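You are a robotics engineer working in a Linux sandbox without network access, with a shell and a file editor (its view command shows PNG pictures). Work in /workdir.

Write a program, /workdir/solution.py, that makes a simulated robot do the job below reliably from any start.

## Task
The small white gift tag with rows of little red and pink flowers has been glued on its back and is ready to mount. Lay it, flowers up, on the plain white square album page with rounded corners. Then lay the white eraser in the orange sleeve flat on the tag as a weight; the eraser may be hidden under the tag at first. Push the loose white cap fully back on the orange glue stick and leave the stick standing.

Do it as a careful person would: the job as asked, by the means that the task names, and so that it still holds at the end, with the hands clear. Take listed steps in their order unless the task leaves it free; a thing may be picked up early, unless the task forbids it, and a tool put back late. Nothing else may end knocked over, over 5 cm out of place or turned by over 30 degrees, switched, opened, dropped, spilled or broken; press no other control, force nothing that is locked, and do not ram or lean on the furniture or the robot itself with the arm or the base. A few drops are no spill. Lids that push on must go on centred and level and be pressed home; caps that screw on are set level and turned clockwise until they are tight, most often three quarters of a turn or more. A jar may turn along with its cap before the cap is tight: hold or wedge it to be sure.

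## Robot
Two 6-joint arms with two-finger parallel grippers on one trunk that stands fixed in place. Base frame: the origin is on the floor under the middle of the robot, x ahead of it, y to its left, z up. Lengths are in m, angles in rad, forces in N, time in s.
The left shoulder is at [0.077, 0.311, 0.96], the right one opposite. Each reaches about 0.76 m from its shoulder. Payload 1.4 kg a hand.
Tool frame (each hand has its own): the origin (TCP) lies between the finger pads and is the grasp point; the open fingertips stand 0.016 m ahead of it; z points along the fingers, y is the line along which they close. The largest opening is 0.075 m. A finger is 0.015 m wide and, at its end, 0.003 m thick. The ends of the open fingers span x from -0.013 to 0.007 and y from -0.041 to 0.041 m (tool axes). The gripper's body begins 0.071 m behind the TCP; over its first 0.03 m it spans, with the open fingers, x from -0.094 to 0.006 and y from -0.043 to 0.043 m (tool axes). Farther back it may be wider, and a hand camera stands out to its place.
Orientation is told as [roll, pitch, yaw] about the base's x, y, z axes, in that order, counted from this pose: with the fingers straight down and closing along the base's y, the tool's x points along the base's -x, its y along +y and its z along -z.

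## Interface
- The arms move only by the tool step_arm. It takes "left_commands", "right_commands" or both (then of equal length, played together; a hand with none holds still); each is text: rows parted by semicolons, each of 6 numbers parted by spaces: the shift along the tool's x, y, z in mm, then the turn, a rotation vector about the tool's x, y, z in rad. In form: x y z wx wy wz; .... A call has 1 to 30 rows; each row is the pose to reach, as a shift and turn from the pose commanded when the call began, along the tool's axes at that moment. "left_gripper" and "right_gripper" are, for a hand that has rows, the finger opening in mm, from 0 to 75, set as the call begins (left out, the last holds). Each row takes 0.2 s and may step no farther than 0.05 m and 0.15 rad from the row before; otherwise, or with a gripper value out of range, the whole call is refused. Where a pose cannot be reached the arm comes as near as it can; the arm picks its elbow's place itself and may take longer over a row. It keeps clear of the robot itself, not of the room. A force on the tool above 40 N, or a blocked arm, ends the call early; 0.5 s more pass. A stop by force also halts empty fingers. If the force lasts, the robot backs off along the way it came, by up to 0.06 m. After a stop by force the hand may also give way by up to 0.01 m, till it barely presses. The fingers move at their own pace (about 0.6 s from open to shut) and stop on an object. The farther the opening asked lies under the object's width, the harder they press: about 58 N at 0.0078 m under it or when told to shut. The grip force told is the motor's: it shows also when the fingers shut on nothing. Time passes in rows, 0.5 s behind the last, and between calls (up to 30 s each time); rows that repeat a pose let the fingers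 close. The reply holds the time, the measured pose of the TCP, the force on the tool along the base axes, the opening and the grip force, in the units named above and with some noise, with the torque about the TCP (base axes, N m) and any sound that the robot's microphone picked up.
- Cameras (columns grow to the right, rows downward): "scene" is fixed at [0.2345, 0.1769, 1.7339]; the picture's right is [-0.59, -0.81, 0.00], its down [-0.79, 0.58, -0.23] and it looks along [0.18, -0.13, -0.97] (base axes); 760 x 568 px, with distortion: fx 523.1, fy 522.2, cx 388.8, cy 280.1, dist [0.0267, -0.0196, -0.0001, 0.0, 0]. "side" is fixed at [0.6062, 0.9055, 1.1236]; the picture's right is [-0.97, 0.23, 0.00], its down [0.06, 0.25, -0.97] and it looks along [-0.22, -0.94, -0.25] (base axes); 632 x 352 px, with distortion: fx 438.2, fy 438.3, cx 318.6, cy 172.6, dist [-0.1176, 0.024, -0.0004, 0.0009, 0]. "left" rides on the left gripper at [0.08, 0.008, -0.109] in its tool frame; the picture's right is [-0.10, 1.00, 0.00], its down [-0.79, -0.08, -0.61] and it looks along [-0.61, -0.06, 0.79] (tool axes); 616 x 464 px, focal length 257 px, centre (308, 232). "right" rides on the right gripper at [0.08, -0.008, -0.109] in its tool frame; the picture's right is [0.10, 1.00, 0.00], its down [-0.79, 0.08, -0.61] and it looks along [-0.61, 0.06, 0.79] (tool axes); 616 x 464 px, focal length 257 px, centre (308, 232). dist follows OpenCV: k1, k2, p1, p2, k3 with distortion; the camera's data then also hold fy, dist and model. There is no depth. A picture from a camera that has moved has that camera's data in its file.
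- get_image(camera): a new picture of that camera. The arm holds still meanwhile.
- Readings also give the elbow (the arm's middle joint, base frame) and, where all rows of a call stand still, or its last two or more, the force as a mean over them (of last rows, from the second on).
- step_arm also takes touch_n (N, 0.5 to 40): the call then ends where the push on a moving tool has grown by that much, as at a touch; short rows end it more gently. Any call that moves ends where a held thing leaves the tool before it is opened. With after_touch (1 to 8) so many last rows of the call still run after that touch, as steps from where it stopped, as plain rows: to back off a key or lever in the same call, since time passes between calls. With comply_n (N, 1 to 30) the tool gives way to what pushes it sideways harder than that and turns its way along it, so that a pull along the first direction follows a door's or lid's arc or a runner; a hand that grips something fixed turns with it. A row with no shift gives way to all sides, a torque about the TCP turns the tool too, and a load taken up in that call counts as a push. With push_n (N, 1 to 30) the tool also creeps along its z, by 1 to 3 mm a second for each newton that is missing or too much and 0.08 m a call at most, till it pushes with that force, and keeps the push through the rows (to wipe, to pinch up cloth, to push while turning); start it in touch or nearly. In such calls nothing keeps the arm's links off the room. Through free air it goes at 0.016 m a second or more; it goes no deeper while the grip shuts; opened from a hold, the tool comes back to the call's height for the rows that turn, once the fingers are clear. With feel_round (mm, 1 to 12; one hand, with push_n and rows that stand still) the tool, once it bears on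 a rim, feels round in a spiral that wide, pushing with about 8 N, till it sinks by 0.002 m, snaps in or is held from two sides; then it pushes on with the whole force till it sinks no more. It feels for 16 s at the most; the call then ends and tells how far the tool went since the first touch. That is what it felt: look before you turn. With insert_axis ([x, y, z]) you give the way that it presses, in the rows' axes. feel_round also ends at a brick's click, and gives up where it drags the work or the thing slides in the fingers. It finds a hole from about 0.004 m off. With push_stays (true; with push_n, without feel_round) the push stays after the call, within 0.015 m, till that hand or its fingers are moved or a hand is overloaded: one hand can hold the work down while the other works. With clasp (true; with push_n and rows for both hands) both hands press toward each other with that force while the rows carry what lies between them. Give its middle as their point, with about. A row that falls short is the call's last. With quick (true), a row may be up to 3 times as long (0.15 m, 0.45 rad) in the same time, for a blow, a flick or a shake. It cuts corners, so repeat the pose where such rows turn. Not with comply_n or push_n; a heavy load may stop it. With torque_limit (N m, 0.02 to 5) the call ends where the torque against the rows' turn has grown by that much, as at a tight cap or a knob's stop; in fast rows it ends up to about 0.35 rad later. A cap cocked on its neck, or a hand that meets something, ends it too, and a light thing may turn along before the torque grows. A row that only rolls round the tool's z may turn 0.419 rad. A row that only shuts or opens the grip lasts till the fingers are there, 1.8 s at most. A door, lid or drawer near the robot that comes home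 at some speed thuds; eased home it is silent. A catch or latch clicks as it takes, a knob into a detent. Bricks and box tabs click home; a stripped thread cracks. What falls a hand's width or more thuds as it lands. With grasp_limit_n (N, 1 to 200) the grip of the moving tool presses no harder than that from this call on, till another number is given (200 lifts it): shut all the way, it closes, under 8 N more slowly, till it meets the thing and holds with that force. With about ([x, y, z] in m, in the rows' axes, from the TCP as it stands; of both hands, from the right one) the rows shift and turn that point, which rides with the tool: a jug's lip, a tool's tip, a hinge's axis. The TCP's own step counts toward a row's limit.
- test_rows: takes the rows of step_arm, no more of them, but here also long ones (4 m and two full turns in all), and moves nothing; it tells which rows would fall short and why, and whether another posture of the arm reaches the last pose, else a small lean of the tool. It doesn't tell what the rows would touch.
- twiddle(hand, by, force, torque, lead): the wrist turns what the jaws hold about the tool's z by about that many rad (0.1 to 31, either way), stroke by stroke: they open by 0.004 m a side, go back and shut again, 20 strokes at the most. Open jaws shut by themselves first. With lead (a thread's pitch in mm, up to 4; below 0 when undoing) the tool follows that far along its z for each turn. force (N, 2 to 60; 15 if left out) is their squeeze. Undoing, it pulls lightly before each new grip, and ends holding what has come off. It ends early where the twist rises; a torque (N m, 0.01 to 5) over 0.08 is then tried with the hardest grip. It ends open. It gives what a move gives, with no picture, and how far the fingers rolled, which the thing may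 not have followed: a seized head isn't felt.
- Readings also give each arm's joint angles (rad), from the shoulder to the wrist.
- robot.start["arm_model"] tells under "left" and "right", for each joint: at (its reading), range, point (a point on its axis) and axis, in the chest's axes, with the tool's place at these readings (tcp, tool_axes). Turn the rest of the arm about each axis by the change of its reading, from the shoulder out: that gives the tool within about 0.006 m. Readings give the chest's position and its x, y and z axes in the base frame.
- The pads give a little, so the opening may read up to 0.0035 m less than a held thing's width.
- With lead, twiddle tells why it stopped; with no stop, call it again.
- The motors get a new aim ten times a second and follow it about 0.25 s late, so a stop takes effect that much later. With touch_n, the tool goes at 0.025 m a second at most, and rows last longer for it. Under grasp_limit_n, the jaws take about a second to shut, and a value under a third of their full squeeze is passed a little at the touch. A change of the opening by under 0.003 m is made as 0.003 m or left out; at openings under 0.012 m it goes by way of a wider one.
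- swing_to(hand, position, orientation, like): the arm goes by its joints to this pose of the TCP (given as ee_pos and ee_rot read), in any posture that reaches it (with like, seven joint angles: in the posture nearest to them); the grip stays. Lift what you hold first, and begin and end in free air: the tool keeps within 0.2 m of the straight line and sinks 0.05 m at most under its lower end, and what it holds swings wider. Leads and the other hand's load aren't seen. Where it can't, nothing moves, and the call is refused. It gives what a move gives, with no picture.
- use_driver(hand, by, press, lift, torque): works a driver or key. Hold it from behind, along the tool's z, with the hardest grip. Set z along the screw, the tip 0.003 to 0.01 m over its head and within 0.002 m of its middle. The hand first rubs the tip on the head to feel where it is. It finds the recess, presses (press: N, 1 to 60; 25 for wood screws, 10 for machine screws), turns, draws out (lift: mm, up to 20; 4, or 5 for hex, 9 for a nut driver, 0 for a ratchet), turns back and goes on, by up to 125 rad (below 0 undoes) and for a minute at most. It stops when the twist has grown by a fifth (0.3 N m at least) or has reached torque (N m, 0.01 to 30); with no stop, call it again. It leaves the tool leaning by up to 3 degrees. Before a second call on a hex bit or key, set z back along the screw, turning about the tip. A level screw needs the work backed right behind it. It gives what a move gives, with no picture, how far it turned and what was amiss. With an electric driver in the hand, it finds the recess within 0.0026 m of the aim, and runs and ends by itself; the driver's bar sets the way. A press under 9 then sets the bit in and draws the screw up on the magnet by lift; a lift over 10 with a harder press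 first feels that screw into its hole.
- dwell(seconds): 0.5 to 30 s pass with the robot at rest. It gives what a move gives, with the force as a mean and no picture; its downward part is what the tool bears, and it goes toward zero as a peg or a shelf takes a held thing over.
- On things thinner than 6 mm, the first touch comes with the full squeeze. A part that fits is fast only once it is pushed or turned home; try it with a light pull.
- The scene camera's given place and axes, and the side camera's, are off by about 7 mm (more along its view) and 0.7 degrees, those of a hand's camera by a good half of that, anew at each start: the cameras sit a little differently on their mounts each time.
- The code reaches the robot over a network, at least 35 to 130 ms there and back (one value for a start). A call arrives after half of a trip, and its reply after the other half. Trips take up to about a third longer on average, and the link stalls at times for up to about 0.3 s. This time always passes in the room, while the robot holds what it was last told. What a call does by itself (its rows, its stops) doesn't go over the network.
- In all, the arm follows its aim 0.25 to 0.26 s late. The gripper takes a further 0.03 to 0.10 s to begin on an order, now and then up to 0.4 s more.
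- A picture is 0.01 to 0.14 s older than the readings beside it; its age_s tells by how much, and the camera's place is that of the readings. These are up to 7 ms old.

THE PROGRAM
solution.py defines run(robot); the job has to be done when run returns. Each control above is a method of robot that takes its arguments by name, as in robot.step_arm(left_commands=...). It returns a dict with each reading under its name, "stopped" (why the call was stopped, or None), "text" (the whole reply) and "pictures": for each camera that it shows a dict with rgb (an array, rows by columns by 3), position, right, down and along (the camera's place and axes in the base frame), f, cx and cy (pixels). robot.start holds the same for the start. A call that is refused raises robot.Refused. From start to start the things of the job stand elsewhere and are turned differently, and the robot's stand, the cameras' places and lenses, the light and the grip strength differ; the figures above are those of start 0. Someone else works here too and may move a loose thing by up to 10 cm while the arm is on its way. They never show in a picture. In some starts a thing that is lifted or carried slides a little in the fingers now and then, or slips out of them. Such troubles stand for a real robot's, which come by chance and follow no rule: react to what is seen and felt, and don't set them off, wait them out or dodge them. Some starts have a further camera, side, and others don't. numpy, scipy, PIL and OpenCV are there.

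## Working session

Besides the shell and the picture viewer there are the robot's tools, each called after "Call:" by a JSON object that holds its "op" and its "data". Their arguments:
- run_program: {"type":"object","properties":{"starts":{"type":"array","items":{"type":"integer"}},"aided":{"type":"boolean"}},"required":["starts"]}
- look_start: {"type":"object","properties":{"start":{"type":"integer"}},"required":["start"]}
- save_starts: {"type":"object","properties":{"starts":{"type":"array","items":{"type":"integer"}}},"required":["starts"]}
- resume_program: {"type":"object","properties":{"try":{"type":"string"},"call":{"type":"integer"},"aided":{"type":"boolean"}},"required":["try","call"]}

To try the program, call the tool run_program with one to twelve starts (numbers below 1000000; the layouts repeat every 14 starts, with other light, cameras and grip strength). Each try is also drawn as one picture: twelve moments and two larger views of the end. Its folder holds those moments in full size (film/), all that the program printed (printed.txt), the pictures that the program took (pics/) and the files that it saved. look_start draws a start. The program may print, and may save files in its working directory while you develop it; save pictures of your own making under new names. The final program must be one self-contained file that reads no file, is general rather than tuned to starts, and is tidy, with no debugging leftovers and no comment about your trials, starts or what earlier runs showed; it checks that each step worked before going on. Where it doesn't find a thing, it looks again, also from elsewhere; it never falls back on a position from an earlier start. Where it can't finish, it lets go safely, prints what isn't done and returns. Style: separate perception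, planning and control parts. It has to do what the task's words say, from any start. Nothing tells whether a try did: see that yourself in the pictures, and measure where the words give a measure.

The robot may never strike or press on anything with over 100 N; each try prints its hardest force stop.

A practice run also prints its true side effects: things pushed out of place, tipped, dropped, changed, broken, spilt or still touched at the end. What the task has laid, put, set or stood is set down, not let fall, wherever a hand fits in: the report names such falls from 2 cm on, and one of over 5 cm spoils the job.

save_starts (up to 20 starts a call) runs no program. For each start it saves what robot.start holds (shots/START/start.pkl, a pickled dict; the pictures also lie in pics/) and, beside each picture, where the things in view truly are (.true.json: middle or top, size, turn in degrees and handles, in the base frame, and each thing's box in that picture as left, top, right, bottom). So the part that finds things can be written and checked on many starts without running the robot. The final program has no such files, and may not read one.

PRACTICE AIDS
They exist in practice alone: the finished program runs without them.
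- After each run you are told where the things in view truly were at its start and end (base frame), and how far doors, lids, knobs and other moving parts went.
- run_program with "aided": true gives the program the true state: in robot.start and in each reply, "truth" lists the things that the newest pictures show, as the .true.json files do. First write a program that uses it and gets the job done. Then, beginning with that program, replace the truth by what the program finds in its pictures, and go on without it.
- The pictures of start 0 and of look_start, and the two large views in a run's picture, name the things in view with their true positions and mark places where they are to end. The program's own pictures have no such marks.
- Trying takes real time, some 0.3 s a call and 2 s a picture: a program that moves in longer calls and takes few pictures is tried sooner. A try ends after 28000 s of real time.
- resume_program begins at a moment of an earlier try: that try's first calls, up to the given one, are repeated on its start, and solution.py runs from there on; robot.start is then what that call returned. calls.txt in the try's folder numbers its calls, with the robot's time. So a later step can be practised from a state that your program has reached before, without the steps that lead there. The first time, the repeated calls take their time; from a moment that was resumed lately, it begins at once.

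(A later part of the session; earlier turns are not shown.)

```bash
cd /workdir; cat src/00_geometry.py src/10_vision.py src/20_shapes.py
```

```text
"""Mount the floral tag on the album page, weigh it down with the eraser and cap the glue stick.

Parts: geometry, perception (pictures to poses), planning (poses to hand poses), control (hand
poses to motion) and the job's steps. Poses are 4 x 4 matrices in the base frame; lengths are in m.
"""
from contextlib import suppress
from functools import cached_property
from itertools import combinations, compress, product

import cv2
import numpy as np
from scipy import ndimage
from scipy.spatial.transform import Rotation

# ======================================================================================
# Geometry
# ======================================================================================

MM = 0.001
DEG = np.pi / 180
UP = np.array([0.0, 0.0, 1.0])
FINGERS_DOWN = np.diag([-1.0, 1.0, -1.0])


def unit(vector):
    vector = np.asarray(vector, float)
    return vector / np.maximum(np.linalg.norm(vector, axis=-1, keepdims=True), 1e-12)


def turn(rotation_vector):
    return cv2.Rodrigues(np.array(rotation_vector, float))[0]


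def turn_of(rotation):
    return Rotation.from_matrix(rotation).as_rotvec()


def make_pose(position=(0, 0, 0), rotation=np.eye(3)):
    pose = np.eye(4)
    pose[:3, :3], pose[:3, 3] = rotation, position
    return pose


def inverse(pose):
    return make_pose(-pose[:3, :3].T @ pose[:3, 3], pose[:3, :3].T)


def apply(pose, points):
    return np.asarray(points, float) @ pose[:3, :3].T + pose[:3, 3]


def shifted(pose, shift):
    return make_pose(pose[:3, 3] + shift, pose[:3, :3])


def nudged(pose, step):
    """The pose shifted by step[:3] and turned about its own origin by step[3:]."""
    return make_pose(pose[:3, 3] + step[:3], turn(step[3:]) @ pose[:3, :3])


def step_between(start, end):
    return np.r_[end[:3, 3] - start[:3, 3], turn_of(end[:3, :3] @ start[:3, :3].T)]


def axes_from(z_axis, y_hint):
    z = unit(z_axis)
    y = unit(y_hint - z * np.dot(y_hint, z))
    return np.column_stack([np.cross(y, z), y, z])


def heading(angle):
    return np.array([np.cos(angle), np.sin(angle), 0.0])


def bearing(vector):
    return np.arctan2(vector[1], vector[0])


def wrapped(angle, period=2 * np.pi):
    return (angle + period / 2) % period - period / 2


def flat_pose(position, yaw=0.0):
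    return make_pose(position, turn(UP * yaw))


def yaw_of(pose):
    return bearing(pose[:3, 0])


def angle_between(first, second):
    return np.arccos(np.clip(np.dot(unit(first), unit(second)), -1, 1))


def level_distance(first, second):
    return np.hypot(*(np.asarray(first)[:2] - np.asarray(second)[:2]))


class Trouble(Exception):
    """A step could not be carried out as planned."""


# ======================================================================================
# Perception: cameras and outline fitting
# ======================================================================================

class View:
    """A picture together with its camera, whose tilt and height are in some doubt."""

    def __init__(self, picture, pose=None, lean_doubt=0.7 * DEG, rise_doubt=12 * MM):
        self.rgb = picture["rgb"].astype(np.float32)
        self.lean_doubt, self.rise_doubt = lean_doubt, rise_doubt
        self.pose = camera_pose(picture) if pose is None else pose
        self.focal = np.array([picture["f"], picture.get("fy", picture["f"])], float)
        self.centre = np.array([picture["cx"], picture["cy"]], float) - 0.5
        self.distortion = np.array(picture.get("dist", np.zeros(5)), float)
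        self.hidden = np.zeros(self.rgb.shape[:2], bool)
        self._tones, self._slopes = {}, {}

    @cached_property
    def smooth(self):
        return cv2.GaussianBlur(self.rgb, (0, 0), 0.6)

    @cached_property
    def patches(self):
        return Patches(self)

    def project(self, points):
        local = apply(inverse(self.pose), points)
        x, y = (local[..., i] / np.maximum(local[..., 2], 0.005) for i in (0, 1))
        k1, k2, p1, p2, k3 = self.distortion
        r2 = np.minimum(x * x + y * y, 1.5)
        radial = 1 + r2 * (k1 + r2 * (k2 + r2 * k3))
        bent = np.stack([x * radial + 2 * p1 * x * y + p2 * (r2 + 2 * x * x),
                         y * radial + p1 * (r2 + 2 * y * y) + 2 * p2 * x * y], -1)
        return bent * self.focal + self.centre

    def on_level(self, pixels, height):
        """The points at this height that the pixels show."""
        plain = (np.asarray(pixels, float).reshape(-1, 1, 2) - self.centre) / self.focal
        plain = cv2.undistortPoints(plain, np.eye(3), self.distortion)[:, 0]
        rays = np.c_[plain, np.ones(len(plain))] @ self.pose[:3, :3].T
        eye = self.pose[:3, 3]
        return eye + rays * ((height - eye[2]) / np.minimum(rays[:, 2:], -1e-3))

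    def shows(self, pixels, border=3):
        rows, columns = self.hidden.shape
        u, v = np.round(pixels[..., 0]).astype(int), np.round(pixels[..., 1]).astype(int)
        inside = (u >= border) & (u < columns - border) & (v >= border) & (v < rows - border)
        return inside & ~self.hidden[v.clip(0, rows - 1), u.clip(0, columns - 1)]

    def hide(self, points, margin=3):
        """Marks the convex hull of the points as covered by something else."""
        mask = np.zeros(self.hidden.shape, np.uint8)
        hull = cv2.convexHull(self.project(points).clip(-4000, 4000).round().astype(np.int32))
        cv2.fillConvexPoly(mask, hull, 1)
        self.hidden |= cv2.dilate(mask, np.ones((2 * margin + 1,) * 2, np.uint8)) > 0

    def tone(self, name):
        """The picture as channels in which the inside of an outline stands out."""
        if name not in self._tones:
            red, green, blue = cv2.split(self.rgb)
            grey = (red + green + blue) / 3
            self._tones[name] = {"light": lambda: grey[..., None],
                                 "dark": lambda: -grey[..., None],
                                 "red": lambda: red[..., None],
                                 "not blue": lambda: -blue[..., None],
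                                 "orange": lambda: (0.6 * red + 0.4 * green - blue)[..., None],
                                 "any": lambda: self.rgb / np.sqrt(3)}[name]()
        return self._tones[name]

    def slopes(self, name):
        """How a tone changes from column to column and from row to row."""
        if name not in self._slopes:
            self._slopes[name] = np.gradient(ndimage.gaussian_filter(self.tone(name), (1.5, 1.5, 0)),
                                             axis=(1, 0))
        return self._slopes[name]

    def colours(self, points):
        """The colours at those of the points that the picture shows."""
        pixels = self.project(points)
        return sample(self.smooth, pixels[self.shows(pixels)])


def camera_pose(picture):
    return make_pose(picture["position"], axes_from(picture["along"], np.array(picture["down"])))


def sample(image, pixels):
    """Interpolated values of an image (rows, columns, channels) at an array of pixels."""
    where = [pixels[..., 1], pixels[..., 0]]
    return np.stack([ndimage.map_coordinates(image[..., c], where, order=1, mode="nearest")
                     for c in range(image.shape[2])], -1)


class Outline:
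    """Points on a thing's visible edges, in its own frame, with the edges' directions."""

    def __init__(self):
        self.points, self.tangents, self.outwards = (np.zeros((0, 3)) for _ in range(3))
        self.tones = np.zeros(0, "U8")

    def add(self, points, tangents, outwards, tone):
        self.points = np.vstack([self.points, points])
        self.tangents = np.vstack([self.tangents, np.broadcast_to(unit(tangents), points.shape)])
        self.outwards = np.vstack([self.outwards, np.broadcast_to(unit(outwards), points.shape)])
        self.tones = np.r_[self.tones, [tone] * len(points)]
        return self

    def line(self, start, end, outward, count, tone):
        start, end = np.array(start, float), np.array(end, float)
        shares = (np.arange(count)[:, None] + 1) / (count + 1)
        return self.add(start + shares * (end - start), end - start, outward, tone)

    def arc(self, radius, height, angles, outward, tone):
        """A part of a circle round the z axis; outward None means away from the axis."""
        spokes = np.c_[np.cos(angles), np.sin(angles), np.zeros(len(angles))]
        return self.add(radius * spokes + height * UP, np.cross(UP, spokes),
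                        spokes if outward is None else outward, tone)

    def seen(self, view, pose):
        """Places in the base frame, pixels and outward normals in the picture."""
        places = apply(pose, self.points)
        pixels = view.project(places)
        along = unit(view.project(apply(pose, self.points + 1e-4 * self.tangents)) - pixels)
        out = view.project(apply(pose, self.points + 1e-4 * self.outwards)) - pixels
        normals = along[:, ::-1] * [1, -1]
        return places, pixels, normals * np.where((normals * out).sum(1) < 0, -1, 1)[:, None]


def find_edges(view, pixels, normals, tones, reach):
    """Offset along each normal to the strongest edge within reach, and that edge's strength."""
    steps = np.arange(-reach - 2.5, reach + 2.6, 0.5)
    offsets, strengths = np.zeros(len(pixels)), np.zeros(len(pixels))
    for tone in set(tones):
        chosen = tones == tone
        normal = normals[chosen][:, None, None]
        across = np.array([-1.0, 0.0, 1.0])[None, None, :, None] * normal[..., ::-1] * [1, -1]
        grid = pixels[chosen][:, None, None] + steps[None, :, None, None] * normal + across
        profile = sample(view.tone(tone), grid).mean(2)
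        slope = -2 * ndimage.gaussian_filter1d(profile, 1.4, axis=1, order=1)
        slope = np.linalg.norm(slope, axis=2) if tone == "any" else slope[..., 0]
        peaks = (slope >= np.roll(slope, 1, 1)) & (slope >= np.roll(slope, -1, 1))
        favoured = peaks * np.sqrt(np.maximum(slope, 0)) * np.exp(-0.5 * (steps / reach) ** 2)
        best = favoured[:, 5:-5].argmax(1) + 5
        rows = np.arange(len(best))
        before, peak, after = (slope[rows, best + k] for k in (-1, 0, 1))
        vertex = (before - after) / np.minimum(before - 2 * peak + after, -1e-6)
        offsets[chosen] = steps[best] + 0.25 * vertex.clip(-1, 1)
        strengths[chosen] = peak * peaks[rows, best]
    return offsets, strengths


class Sighting:
    """A fitted pose. Support is the share of the visible outline that lies on edges, and
    quality the same with each point counted by how well it does."""

    def __init__(self, pose, support, quality, visible):
        self.pose, self.support, self.quality, self.visible = pose, support, quality, visible
        self.position, self.up = pose[:3, 3], pose[:3, 2]


def fit_outline(view, shape, guess, doubt, reaches=(6, 4, 3, 2, 2, 2), prior=None, axes=np.eye(3)):
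    """Moves the shape from the guess onto the picture's edges.

    doubt holds the standard deviations of the prior pose along the axes: three shifts, three turns.
    """
    pose = guess
    prior = guess if prior is None else prior
    both = np.kron(np.eye(2), axes)
    stiffness = both @ np.diag(1 / np.square(doubt)) @ both.T
    for reach in reaches:
        outline = shape.outline(apply(inverse(pose), view.pose[:3, 3]))
        places, pixels, normals = outline.seen(view, pose)
        visible = view.shows(pixels)
        offsets, strengths = find_edges(view, pixels, normals, outline.tones, reach)
        edges = pixels + offsets[:, None] * normals
        trust = visible * np.clip(strengths / FIRM_EDGE, 0, 1) ** 2
        scatter = 0.3 if reach <= 2 else reach / 4
        for _ in range(3):
            places = apply(pose, outline.points)
            pixels = view.project(places)
            misses = ((edges - pixels) * normals).sum(1)
            pull = np.stack([((view.project(places + 1e-5 * axis) - pixels) * normals).sum(1)
                             for axis in np.eye(3)], 1) / 1e-5
            jacobian = np.c_[pull, np.cross(places - pose[:3, 3], pull)]
            weights = trust / (1 + (misses / (1.5 * scatter)) ** 2) / scatter ** 2
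            hessian = jacobian.T @ (jacobian * weights[:, None]) + stiffness
            force = jacobian.T @ (weights * misses) + stiffness @ step_between(pose, prior)
            pose = nudged(pose, np.linalg.solve(hessian, force))
    shares = (visible & (strengths > FAINT_EDGE)) / max(visible.sum(), 1)
    return Sighting(pose, shares @ (np.abs(misses) < 0.8), shares @ (1 / (1 + (misses / 0.4) ** 2)),
                    visible.mean())


def search_outline(view, shape, guess, radius, count=3):
    """The guess moved across the line of sight to the best matches within radius pixels."""
    outline = shape.outline(apply(inverse(guess), view.pose[:3, 3]))
    _, pixels, normals = outline.seen(view, guess)
    size = 2 * radius + 1
    score, seen = np.zeros((size, size), np.float32), np.zeros((size, size), np.float32)
    pad = radius + size
    shown = np.pad(~view.hidden, pad).astype(np.float32)
    for tone in set(outline.tones):
        slopes = [np.pad(slope, ((pad, pad), (pad, pad), (0, 0))) for slope in view.slopes(tone)]
        chosen = outline.tones == tone
        for (u, v), normal in zip(np.round(pixels[chosen]).astype(int) + size, normals[chosen]):
            if not (0 <= u <= shown.shape[1] - size and 0 <= v <= shown.shape[0] - size):
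                continue
            window = np.s_[v:v + size, u:u + size]
            across, down = slopes[0][window], slopes[1][window]
            rise = -(across * normal[0] + down * normal[1])
            rise = np.linalg.norm(rise, axis=2) if tone == "any" else rise[..., 0]
            total = np.sqrt((across ** 2 + down ** 2).sum(2))
            score += shown[window] * rise * np.abs(rise) / (total ** 2 + FAINT_EDGE ** 2)
            seen += shown[window]
    score /= np.maximum(seen, 0.7 * len(pixels))
    depth = apply(inverse(view.pose), guess[:3, 3])[2]
    matches = []
    for _ in range(count):
        v, u = np.unravel_index(score.argmax(), score.shape)
        slide = view.pose[:3, :2] @ (np.array([u - radius, v - radius]) / view.focal * depth)
        matches.append(shifted(guess, slide))
        cv2.circle(score, (int(u), int(v)), 6, -1.0, -1)
    return matches


FAINT_EDGE, FIRM_EDGE = 2.0, 5.0    # grey levels per pixel


# ======================================================================================
# Perception: the shapes of the things and of the fingers
# ======================================================================================

TABLE = 0.76    # height of the table top


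class Card:
    """A flat sheet round its origin, given by the straight stretches of its edge."""

    def __init__(self, stretches, tone):
        self.edge = Outline()
        self.corners = np.array([[*point, 0.0] for pair in stretches for point in pair]) * MM
        for start, end in zip(self.corners[::2], self.corners[1::2]):
            count = max(3, round(np.linalg.norm(end - start) / (3 * MM)))
            self.edge.line(start, end, np.cross(end - start, UP), count, tone)

    def outline(self, eye):
        return self.edge


def closed(corners):
    return list(zip(corners, corners[1:] + corners[:1]))


# The tag's x axis points from its edge with the two clipped corners to its plain long edge.
FLOWERS_OFF_CENTRE = 3 * MM
TAG = Card(closed([(25, -34), (25, 34), (-14, 34), (-25, 25), (-25, -25), (-14, -34)]), "red")
PAGE = Card([((40, -33), (40, 33)), ((35, 38), (-35, 38)),
             ((-40, 33), (-40, -33)), ((-35, -38), (35, -38))], "light")


class Blocks:
    """Boxes along x, each (from, to, width, height, tone) in mm, round the axis at the given height.

    Orange ones are sleeves: they have no end faces of their own.
    """

    def __init__(self, axis_height, blocks):
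        self.axis_height, self.blocks = axis_height, blocks

    def outline(self, eye):
        outline, axes = Outline(), np.eye(3)
        faces = [(k, side * axes[k]) for k in range(3) for side in (1, -1)]
        for start, end, width, height, tone in self.blocks:
            middle = MM * np.array([(start + end) / 2, 0, self.axis_height])
            half = MM * np.array([end - start, width, height]) / 2
            facing = [normal @ (eye - middle) > half[k] and (k > 0 or tone != "orange")
                      for k, normal in faces]
            for (i, front), (j, back) in product(compress(faces, facing),
                                                 compress(faces, np.logical_not(facing))):
                if i != j and (tone == "orange" or max(front[0], back[0]) < 1):
                    centre, along = middle + (front + back) * half, np.cross(front, back) * half
                    count = max(2, round(np.linalg.norm(along) / (1.3 * MM)))
                    outline.line(centre - along, centre + along, front + back, count, tone)
        return outline


# The eraser's x axis points from its bare end to its sleeve.
SLEEVE = Blocks(6, [(-8.7, 28.5, 22, 12, "orange")])
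ERASER = Blocks(6, [*SLEEVE.blocks, (-31.2, -8.7, 21, 10.5, "light")])
ERASER_LENGTH = 62 * MM
ERASER_CORNERS = MM * np.array(list(product((-31, 31), (-11, 11), (0, 12))))


class Turned:
    """A round thing whose origin lies on its axis, at its foot by default; measures in mm.

    A wall runs from one (radius, height) to another and has a count of points and a tone. A rim has
    a (radius, height), the side of it that shows, the way out of the thing (1 is up) and a tone.
    """

    def __init__(self, walls, rims, origin=0.0):
        self.walls, self.rims, self.origin = walls, rims, origin

    def outline(self, eye):
        outline, toward, distance = Outline(), bearing(eye), np.hypot(*eye[:2]) / MM
        for low, high, count, tone in self.walls:
            graze = np.arccos(min(low[0] / distance, 0.95))
            for spoke in (heading(toward - graze), heading(toward + graze)):
                ends = [(radius * spoke + height * UP) * MM for radius, height in (low, high)]
                outline.line(*ends, spoke, count, tone)
        for (radius, height), side, outward, tone in self.rims:
            angles = toward + (np.pi if side == "far" else 0) + np.linspace(-1.15, 1.15, 15)
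            outline.arc(radius * MM, height * MM, angles, outward * UP, tone)
        outline.points -= self.origin * UP
        return outline


CAP_RADIUS, CAP_HEIGHT, NECK_TOP = 13.15 * MM, 33.5 * MM, 75.6 * MM
SEATED_DEPTH = 11.6 * MM    # how far the neck reaches into the cap when the cap is home
CAP_HULL = np.array([CAP_RADIUS * heading(angle) + height * UP
                     for angle in np.arange(16) * np.pi / 8 for height in (0, CAP_HEIGHT)])
BODY_WALLS = [((13.7, 0), (13.7, 8), 4, "light"), ((12.5, 11), (12.5, 59), 4, "any"),
              ((12.85, 61.5), (12.85, 64), 3, "light")]
BODY_RIMS = [((13.7, 0), "near", -1, "light"), ((13, 8.9), "near", -1, "not blue"),
             ((12.8, 62.1), "near", 1, "not blue")]
CAP = Turned([((13.15, 1), (12.9, 31), 15, "light")],
             [((13.1, 0), "near", -1, "light"), ((12.5, 33), "far", 1, "light")])
STICK = Turned(BODY_WALLS + [((11.4, 67), (11.4, 75), 8, "light")],
               BODY_RIMS + [((11.5, 75.6), "near", -1, "light"), ((11.5, 75.6), "far", 1, "light")])
CAPPED_STICK = Turned(BODY_WALLS + [((13.15, 65), (12.9, 95), 15, "light")],
                      BODY_RIMS + [((12.5, 97), "far", 1, "light")])
BODY_FROM_NECK = Turned(BODY_WALLS, BODY_RIMS, origin=NECK_TOP)

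FINGERTIP = 15.5 * MM
# One finger's edge as the hand camera sees it: along the pad, round the tip, back along the
# outside. Tool axes, with y counted outward from the pad.
FINGER_EDGE = MM * np.array([[-36.9, 0, -27.7], [-7.2, 0, 15.0], [5.2, 0, 15.2], [5.8, 2.6, 15.6],
                             [6.0, 7.4, -11.8], [6.2, 20.8, -44.4]])
PINCHED_TAG = MM * np.array(list(product((-42, 42), (-2.5, 2.5), (10, 62))))    # its room, tool axes


class Fingers:
    def __init__(self, opening):
        self.edge, self.hulls = Outline(), []
        for side in (1, -1):
            corners = (FINGER_EDGE + [0, opening / 2, 0]) * [1, side, 1]
            outwards = [(0, -side, 0), (0, -side, 0), (0, 0, 1), (0, side, 0), (0, side, 0)]
            for k, count in enumerate((10, 3, 2, 7, 10)):
                self.edge.line(corners[k], corners[k + 1], outwards[k], count, "dark")
            root = MM * np.array([[6, 0, -66], [6, 29, -64], [-65, 0, -64], [-65, 18, -64]])
            root = (root + [0, opening / 2, 0]) * [1, side, 1]
            self.hulls += [corners[:5], np.vstack([corners[[0, 4, 5]], root])]
        self.hulls.append(MM * np.array([[x, y, z] for x in (7, -94) for y in (-50, 50)
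                                         for z in (-62, -120)]))

    def outline(self, eye):
        return self.edge


def nominal_mount(side):
    """The pose of a hand's camera in its tool frame, by the robot's data sheet."""
    sign = 1 if side == "left" else -1
    along, right = [-0.6092, -0.0597 * sign, 0.7908], [-0.0975 * sign, 0.9952, 0]
    return make_pose([0.08, 0.008 * sign, -0.109], axes_from(along, np.cross(along, right)))


def fit_mount(picture, side, opening):
    """The camera's real pose in the tool frame, from how it sees the open fingers."""
    view, fingers = View(picture, nominal_mount(side)), Fingers(opening)
    doubt = np.r_[[4 * MM] * 3, [0.2 * DEG] * 3]
    fits = [fit_outline(view, fingers, guess, doubt, (8, 6, 4, 3, 2, 2), np.eye(4))
            for guess in search_outline(view, fingers, np.eye(4), 22)]
    return inverse(max(fits, key=lambda fit: fit.support).pose) @ view.pose
```

```bash
cd /workdir; cat src/30_finding.py src/40_kinematics.py
```

```text
# ======================================================================================
# Perception: finding the things
# ======================================================================================

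WORK_AREA = np.array([[0.26, -0.52], [0.80, 0.48]])    # what the arms can reach of the table


class TopView:
    """A level plane as a camera shows it, on a grid whose columns run along x and rows along y."""

    def __init__(self, view, height, area=WORK_AREA, step=1.5 * MM):
        self.corner, self.step, self.height = area[0], step, height
        x, y = np.meshgrid(*(np.arange(low, high, step) for low, high in area.T))
        places = np.stack([x, y, np.full_like(x, height)], -1)
        pixels = view.project(places).astype(np.float32)
        self.valid = view.shows(pixels) & (apply(inverse(view.pose), places)[..., 2] > 0.03)
        self.rgb = cv2.remap(view.smooth, pixels[..., 0], pixels[..., 1], cv2.INTER_LINEAR)

    def patches(self, mask, gap=3):
        """Pose and size of the smallest rectangle round each patch; x is its short way."""
        disc = cv2.getStructuringElement(cv2.MORPH_ELLIPSE, (gap, gap))
        mask = cv2.morphologyEx(np.uint8(mask & self.valid), cv2.MORPH_CLOSE, disc)
        found = []
        for contour in cv2.findContours(mask, cv2.RETR_EXTERNAL, cv2.CHAIN_APPROX_SIMPLE)[0]:
            middle, size, angle = cv2.minAreaRect(contour)
            pose = flat_pose([*(self.corner + np.array(middle) * self.step), self.height],
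                             (angle + 90 * (size[0] > size[1])) * DEG)
            found.append((pose, (np.sort(size) + 1) * self.step))
        return found


class Patches:
    """The white and the orange patches on the table, as first hints of where things are."""

    def __init__(self, view):
        top = TopView(view, TABLE)
        self.table = np.median(top.rgb[top.valid], axis=0) + 1 if top.valid.any() else np.ones(3)
        shade = top.rgb / self.table
        self.white = top.patches(shade[..., 2] > 1.3)
        self.orange = top.patches(is_orange(shade) & (shade[..., 0] > 0.8))


def is_orange(shade):
    """Shades are colours divided by the table's colour."""
    return shade[..., 0] > 1.55 * shade[..., 2]


def is_white(shade):
    return (shade[..., 2] > 1.1) & ~is_orange(shade)


def redness(rgb):
    return (rgb[..., 0] - rgb[..., 1]) / (rgb[..., 0] + rgb[..., 1] + 1)


def grid(xs, ys, height=0.0):
    """Points over a level rectangle, from measures in mm."""
    return MM * np.array([[x, y, height] for x in np.arange(*xs, 1.5) for y in np.arange(*ys, 1.5)])


class Kind:
    """How one of the job's things is recognised.

    Its origin rests at the given height. A fit counts from the given quality on. Only an outline
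    that tells its own tilt well may level a hand's camera.
    """

    def __init__(self, name, shape, height, quality, levels):
        self.name, self.shape, self.height = name, shape, height
        self.quality, self.levels = quality, levels

    def doubt(self, view):
        tilt = view.lean_doubt if self.levels else 0.5 * DEG
        return np.array([0.012, 0.012, view.rise_doubt, tilt, tilt, 10 * DEG])

    def grounded(self, view, pose, above=0.0):
        """The thing upright at its height, such that its part this far up shows where pose does."""
        place = view.on_level(view.project(pose[:3, 3]), self.height + above)[0]
        return flat_pose(place - above * UP, yaw_of(pose))

    def variants(self, pose):
        """The poses that are hard to tell from this one."""
        return [pose]


class CardKind(Kind):
    def __init__(self, name, shape, height, quality, flowered):
        super().__init__(name, shape, height, quality, levels=True)
        self.size, self.flowered = np.sort(np.ptp(shape.corners, axis=0)[:2]), flowered

    def hints(self, view):
        return [self.grounded(view, pose) for pose, size in view.patches.white
                if np.all(np.abs(size / self.size - 1) < 0.3)]

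    guesses = hints

    def variants(self, pose):
        return [pose, pose @ flat_pose([0, 0, 0], np.pi if self.flowered else np.pi / 2)]

    def looks_right(self, view, pose):
        if not self.flowered:
            return True
        colours = view.colours(apply(pose, grid((-20, 20), (-27, 27))))
        return (len(colours) > 50 and is_white(colours / view.patches.table).mean() > 0.6
                and np.ptp(np.percentile(redness(colours), [20, 90])) > 0.022)


class EraserKind(Kind):
    def __init__(self, shape, height):
        super().__init__("eraser", shape, height, 0.5, levels=False)

    def hints(self, view):
        return [self.grounded(view, pose, 10 * MM) for pose, size in view.patches.orange
                if 15 * MM < size[0] < 50 * MM and 28 * MM < size[1] < 65 * MM]

    def guesses(self, view):
        return [pose @ flat_pose(-10 * MM * heading(yaw), yaw)
                for pose in self.hints(view) for yaw in np.arange(4) * np.pi / 2]

    def looks_right(self, view, pose):
        sleeve, rubber = (view.colours(apply(pose, grid(xs, (-7, 8), 12))) / view.patches.table
                          for xs in ((-5, 26), (-28, -12)))
        return (min(len(sleeve), len(rubber)) > 10 and is_orange(sleeve).mean() > 0.5
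                and is_orange(rubber).mean() < 0.3 and is_white(rubber).mean() > 0.5)


class RoundKind(Kind):
    """A round thing on its foot, white at the height `white`, with or without the orange body."""

    def __init__(self, name, shape, quality, white, orange):
        super().__init__(name, shape, TABLE, quality, levels=orange)
        self.white, self.orange = white, orange

    def doubt(self, view):
        return np.r_[super().doubt(view)[:5], 1e-3]

    def hints(self, view):
        return [flat_pose(self.grounded(view, pose, self.white)[:3, 3])
                for pose, size in view.patches.white if 12 * MM < size[0] < 65 * MM and size[1] < 0.16]

    def guesses(self, view):
        for hint in self.hints(view):
            distance = np.linalg.norm(hint[:3, 3] - view.pose[:3, 3])
            yield from search_outline(view, self.shape, hint, int(0.012 * view.focal[0] / distance), 2)

    def looks_right(self, view, pose):
        toward = bearing(apply(inverse(pose), view.pose[:3, 3]))
        heights = range(14, 58, 3) if self.orange else range(4, 32, 2)
        wall = [12.8 * heading(toward + angle) + height * UP
                for angle in np.linspace(-0.9, 0.9, 7) for height in heights]
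        shade = view.colours(apply(pose, MM * np.array(wall))) / view.patches.table
        return len(shade) > 10 and (is_orange(shade) if self.orange else is_white(shade)).mean() > 0.4


PAGE_TOP = TABLE + 0.4 * MM
TAG_KIND = CardKind("floral tag", TAG, TABLE + 12.4 * MM, 0.8, flowered=True)
PAGE_KIND = CardKind("album page", PAGE, PAGE_TOP, 0.85, flowered=False)
ERASER_KIND = EraserKind(ERASER, TABLE)
WEIGHT_KIND = EraserKind(SLEEVE, PAGE_TOP + 0.4 * MM)    # on white paper only the sleeve stands out
CAP_KIND = RoundKind("cap", CAP, 0.7, 22 * MM, orange=False)
STICK_KIND = RoundKind("glue stick", STICK, 0.5, 71 * MM, orange=True)
CAPPED_KIND = RoundKind("capped glue stick", CAPPED_STICK, 0.5, 85 * MM, orange=True)


def sightings(view, kind, guesses, least_visible):
    """The fits from these guesses that look like the thing, the best one first."""
    fits = [fit_outline(view, kind.shape, variant, kind.doubt(view), prior=kind.grounded(view, variant))
            for guess in guesses for variant in kind.variants(guess)]
    say("    fits", kind.name, [(round(float(f.quality), 2), round(float(f.visible), 2), int(kind.looks_right(view, f.pose))) for f in sorted(fits, key=lambda f: -f.quality)[:3]])  # DEV
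    fits = [fit for fit in fits if fit.quality > kind.quality and fit.visible > least_visible
            and abs(fit.position[2] - kind.height) < 0.035 and kind.looks_right(view, fit.pose)]
    return sorted(fits, key=lambda fit: -fit.quality)


def locate_near(view, kind, expected, radius):
    """The thing's sighting within radius pixels of where it is expected, or None."""
    guesses = [expected] + search_outline(view, kind.shape, expected, radius, 2)
    return next(iter(sightings(view, kind, guesses, 0.3)), None)


def locate(view, kind, expected=None):
    """The thing's sighting, sought round the expected pose and then in the whole picture."""
    near = expected is not None and locate_near(view, kind, expected, 45)
    return near or next(iter(sightings(view, kind, kind.guesses(view), 0.6)), None)


def confirm(view, kind, expected):
    """The sighting of a thing that is still where it was, though shaded or half hidden, or None."""
    fit = fit_outline(view, kind.shape, expected, kind.doubt(view))
    say("    confirm %.2f" % fit.quality, fit.visible, (fit.position - expected[:3, 3]) / MM)  # DEV
    in_place = np.linalg.norm(fit.position - expected[:3, 3]) < 8 * MM
    return fit if in_place and fit.quality > 0.65 * kind.quality and fit.visible > 0.3 else None


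def locate_flowers(view, page, yaw):
    """The pose of the tag that lies on or by the page, turned about so, told by its flowers, or None."""
    top = TopView(view, page[2, 3], page[:2, 3] + np.array([[-0.075], [0.075]]), 0.7 * MM)
    paper = np.median(view.colours(apply(page, grid((-36, 36), (-34, 34)))), axis=0)
    if not np.isfinite(paper).all():
        return None
    light = ndimage.binary_fill_holes(top.rgb[..., 0] > 0.5 * (paper + view.patches.table)[0])
    petals = ndimage.binary_erosion(light, iterations=2) & (redness(top.rgb) > redness(paper) + 0.035)
    petals = ndimage.binary_opening(petals, np.ones((2, 2)))
    beds = [(pose, size) for pose, size in top.patches(petals, gap=25) if size[0] > 20 * MM]
    say("    flowers", [(size / MM).round() for pose, size in beds])  # DEV
    for pose, size in beds:
        if 30 * MM < size[0] < 56 * MM < size[1] < 76 * MM:
            yaw += wrapped(yaw_of(pose) - yaw, np.pi)
            return flat_pose(pose[:3, 3] + FLOWERS_OFF_CENTRE * heading(yaw), yaw)
    return None


def locate_held(view, shape, tool, held):
    """The pose in the tool frame of a thing between the pads; it changes only if the thing has slid."""
    expected = tool @ held
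    axes = axes_from(expected[:3, 3] - view.pose[:3, 3], tool[:3, 1])
    doubt = np.array([3 * MM, 0.7 * MM, 0.3 * MM, 0.7 * DEG, 2 * DEG, 0.7 * DEG])
    in_place = fit_outline(view, shape, expected, doubt / 100, (2,), axes=axes)
    fits = [fit_outline(view, shape, guess, doubt, (4, 3, 2, 2), expected, axes)
            for guess in [expected] + search_outline(view, shape, expected, 20, 2)]
    best = max(fits, key=lambda fit: fit.quality)
    say("    held %.2f" % in_place.quality, [round(float(f.quality), 2) for f in fits], step_between(held, inverse(tool) @ best.pose) * np.repeat([1e3, 57.3], 3))  # DEV
    return inverse(tool) @ best.pose if best.quality > max(0.45, in_place.quality + 0.15) else held


def card_shows(view, tool):
    """Whether a card stands out of the shut fingers; the camera sees it edge on, as a light line."""
    line = view.project(apply(tool, MM * np.array([[x, 0, 35] for x in range(12, 32, 2)])))
    across = np.arange(-22, 22.5, 0.5)[:, None, None] * np.array([1.0, 0.0])
    profile = sample(view.tone("red"), line + across)[..., 0].mean(1)
    ridge = profile[14:-14] / np.maximum(profile[:-28], profile[28:])
    say("    ridge %.2f" % ridge.max())  # DEV
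    return ridge.max() > 1.15


def locate_neck(view, cap, foot):
    """The stick under the cap that sits on it, as the pose of its neck's top, or None."""
    upright = make_pose(cap[:3, 3], axes_from(cap[:3, 3] - foot, cap[:3, 1]))
    doubt = [0.7 * MM, 0.7 * MM, 5 * MM, 3 * DEG, 3 * DEG, 1e-3]
    fits = [fit_outline(view, BODY_FROM_NECK, shifted(upright, depth * MM * upright[:3, 2]), doubt)
            for depth in range(-12, 15, 3)]
    best = max(fits, key=lambda fit: fit.quality)
    say("    neck", [round(float(f.quality), 2) for f in fits])  # DEV
    return best.pose if best.quality > 0.45 else None

# ======================================================================================
# Planning: the arm's kinematics
# ======================================================================================

class Kinematics:
    """Forward and inverse kinematics of one arm over its six moving joints."""

    def __init__(self, start, side):
        model = start["arm_model"][side]
        limits = np.array(model["range"])
        self.moving = limits[:, 1] > limits[:, 0]
        self.low, self.high = limits[self.moving].T
        self.rest = np.array(model["at"])[self.moving]
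        chest = make_pose(start["chest position"], np.array(start["chest axes"]).T)
        self.points = apply(chest, np.array(model["point"])[self.moving])
        self.axes = unit(np.array(model["axis"])[self.moving] @ chest[:3, :3].T)
        tool_axes = Rotation.from_matrix(np.array(model["tool_axes"]).T).as_matrix()
        self.tool = chest @ make_pose(model["tcp"], tool_axes)
        self.base = self.points[0]

    def chain(self, joints):
        """The tool's pose, and a point and the axis of each joint."""
        motion, points, axes = np.eye(4), [], []
        for point, axis, angle in zip(self.points, self.axes, joints - self.rest):
            points.append(apply(motion, point))
            axes.append(motion[:3, :3] @ axis)
            rotation = turn(axis * angle)
            motion = motion @ make_pose(point - rotation @ point, rotation)
        return motion @ self.tool, np.array(points), np.array(axes)

    def forward(self, joints):
        return self.chain(joints)[0]

    def jacobian(self, joints, point=(0, 0, 0)):
        tool, points, axes = self.chain(joints)
        return tool, np.c_[np.cross(axes, apply(tool, point) - points), axes].T

    def solve(self, goal, near):
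        """The joint angles near the given ones that come closest to the goal, and their miss."""
        joints, weights = np.array(near, float), np.array([1, 1, 1, 0.3, 0.3, 0.3])
        for _ in range(40):
            tool, jacobian = self.jacobian(joints)
            miss, jacobian = step_between(tool, goal) * weights, jacobian * weights[:, None]
            step = np.linalg.solve(jacobian.T @ jacobian + 1e-4 * np.eye(6), jacobian.T @ miss)
            step *= min(1.0, 0.4 / max(np.abs(step).max(), 1e-9))
            moved = np.clip(joints + step, self.low, self.high)
            if np.abs(moved - joints).max() < 2e-5:
                break
            joints = moved
        return joints, np.linalg.norm(miss)

    def margin(self, joints):
        """How far the joints are from their limits and the elbow from being stretched out."""
        return min((joints - self.low).min(), (self.high - joints).min(), (joints[2] - 0.45) / 2)

    def posture(self, goal):
        """The usual posture for a pose and its margin, which is negative out of reach."""
        seed = np.array([bearing(goal[:3, 3] - self.base) * self.axes[0, 2], 0.6, 1.5, 0.4, np.pi / 2, 0])
        tool, _, axes = self.chain(seed)
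        seed[5] = np.clip(step_between(tool, goal)[3:] @ axes[5], -1.9, 1.9)
        joints, miss = self.solve(goal, seed)
        return joints, self.margin(joints) if miss < 0.5 * MM else -miss
```

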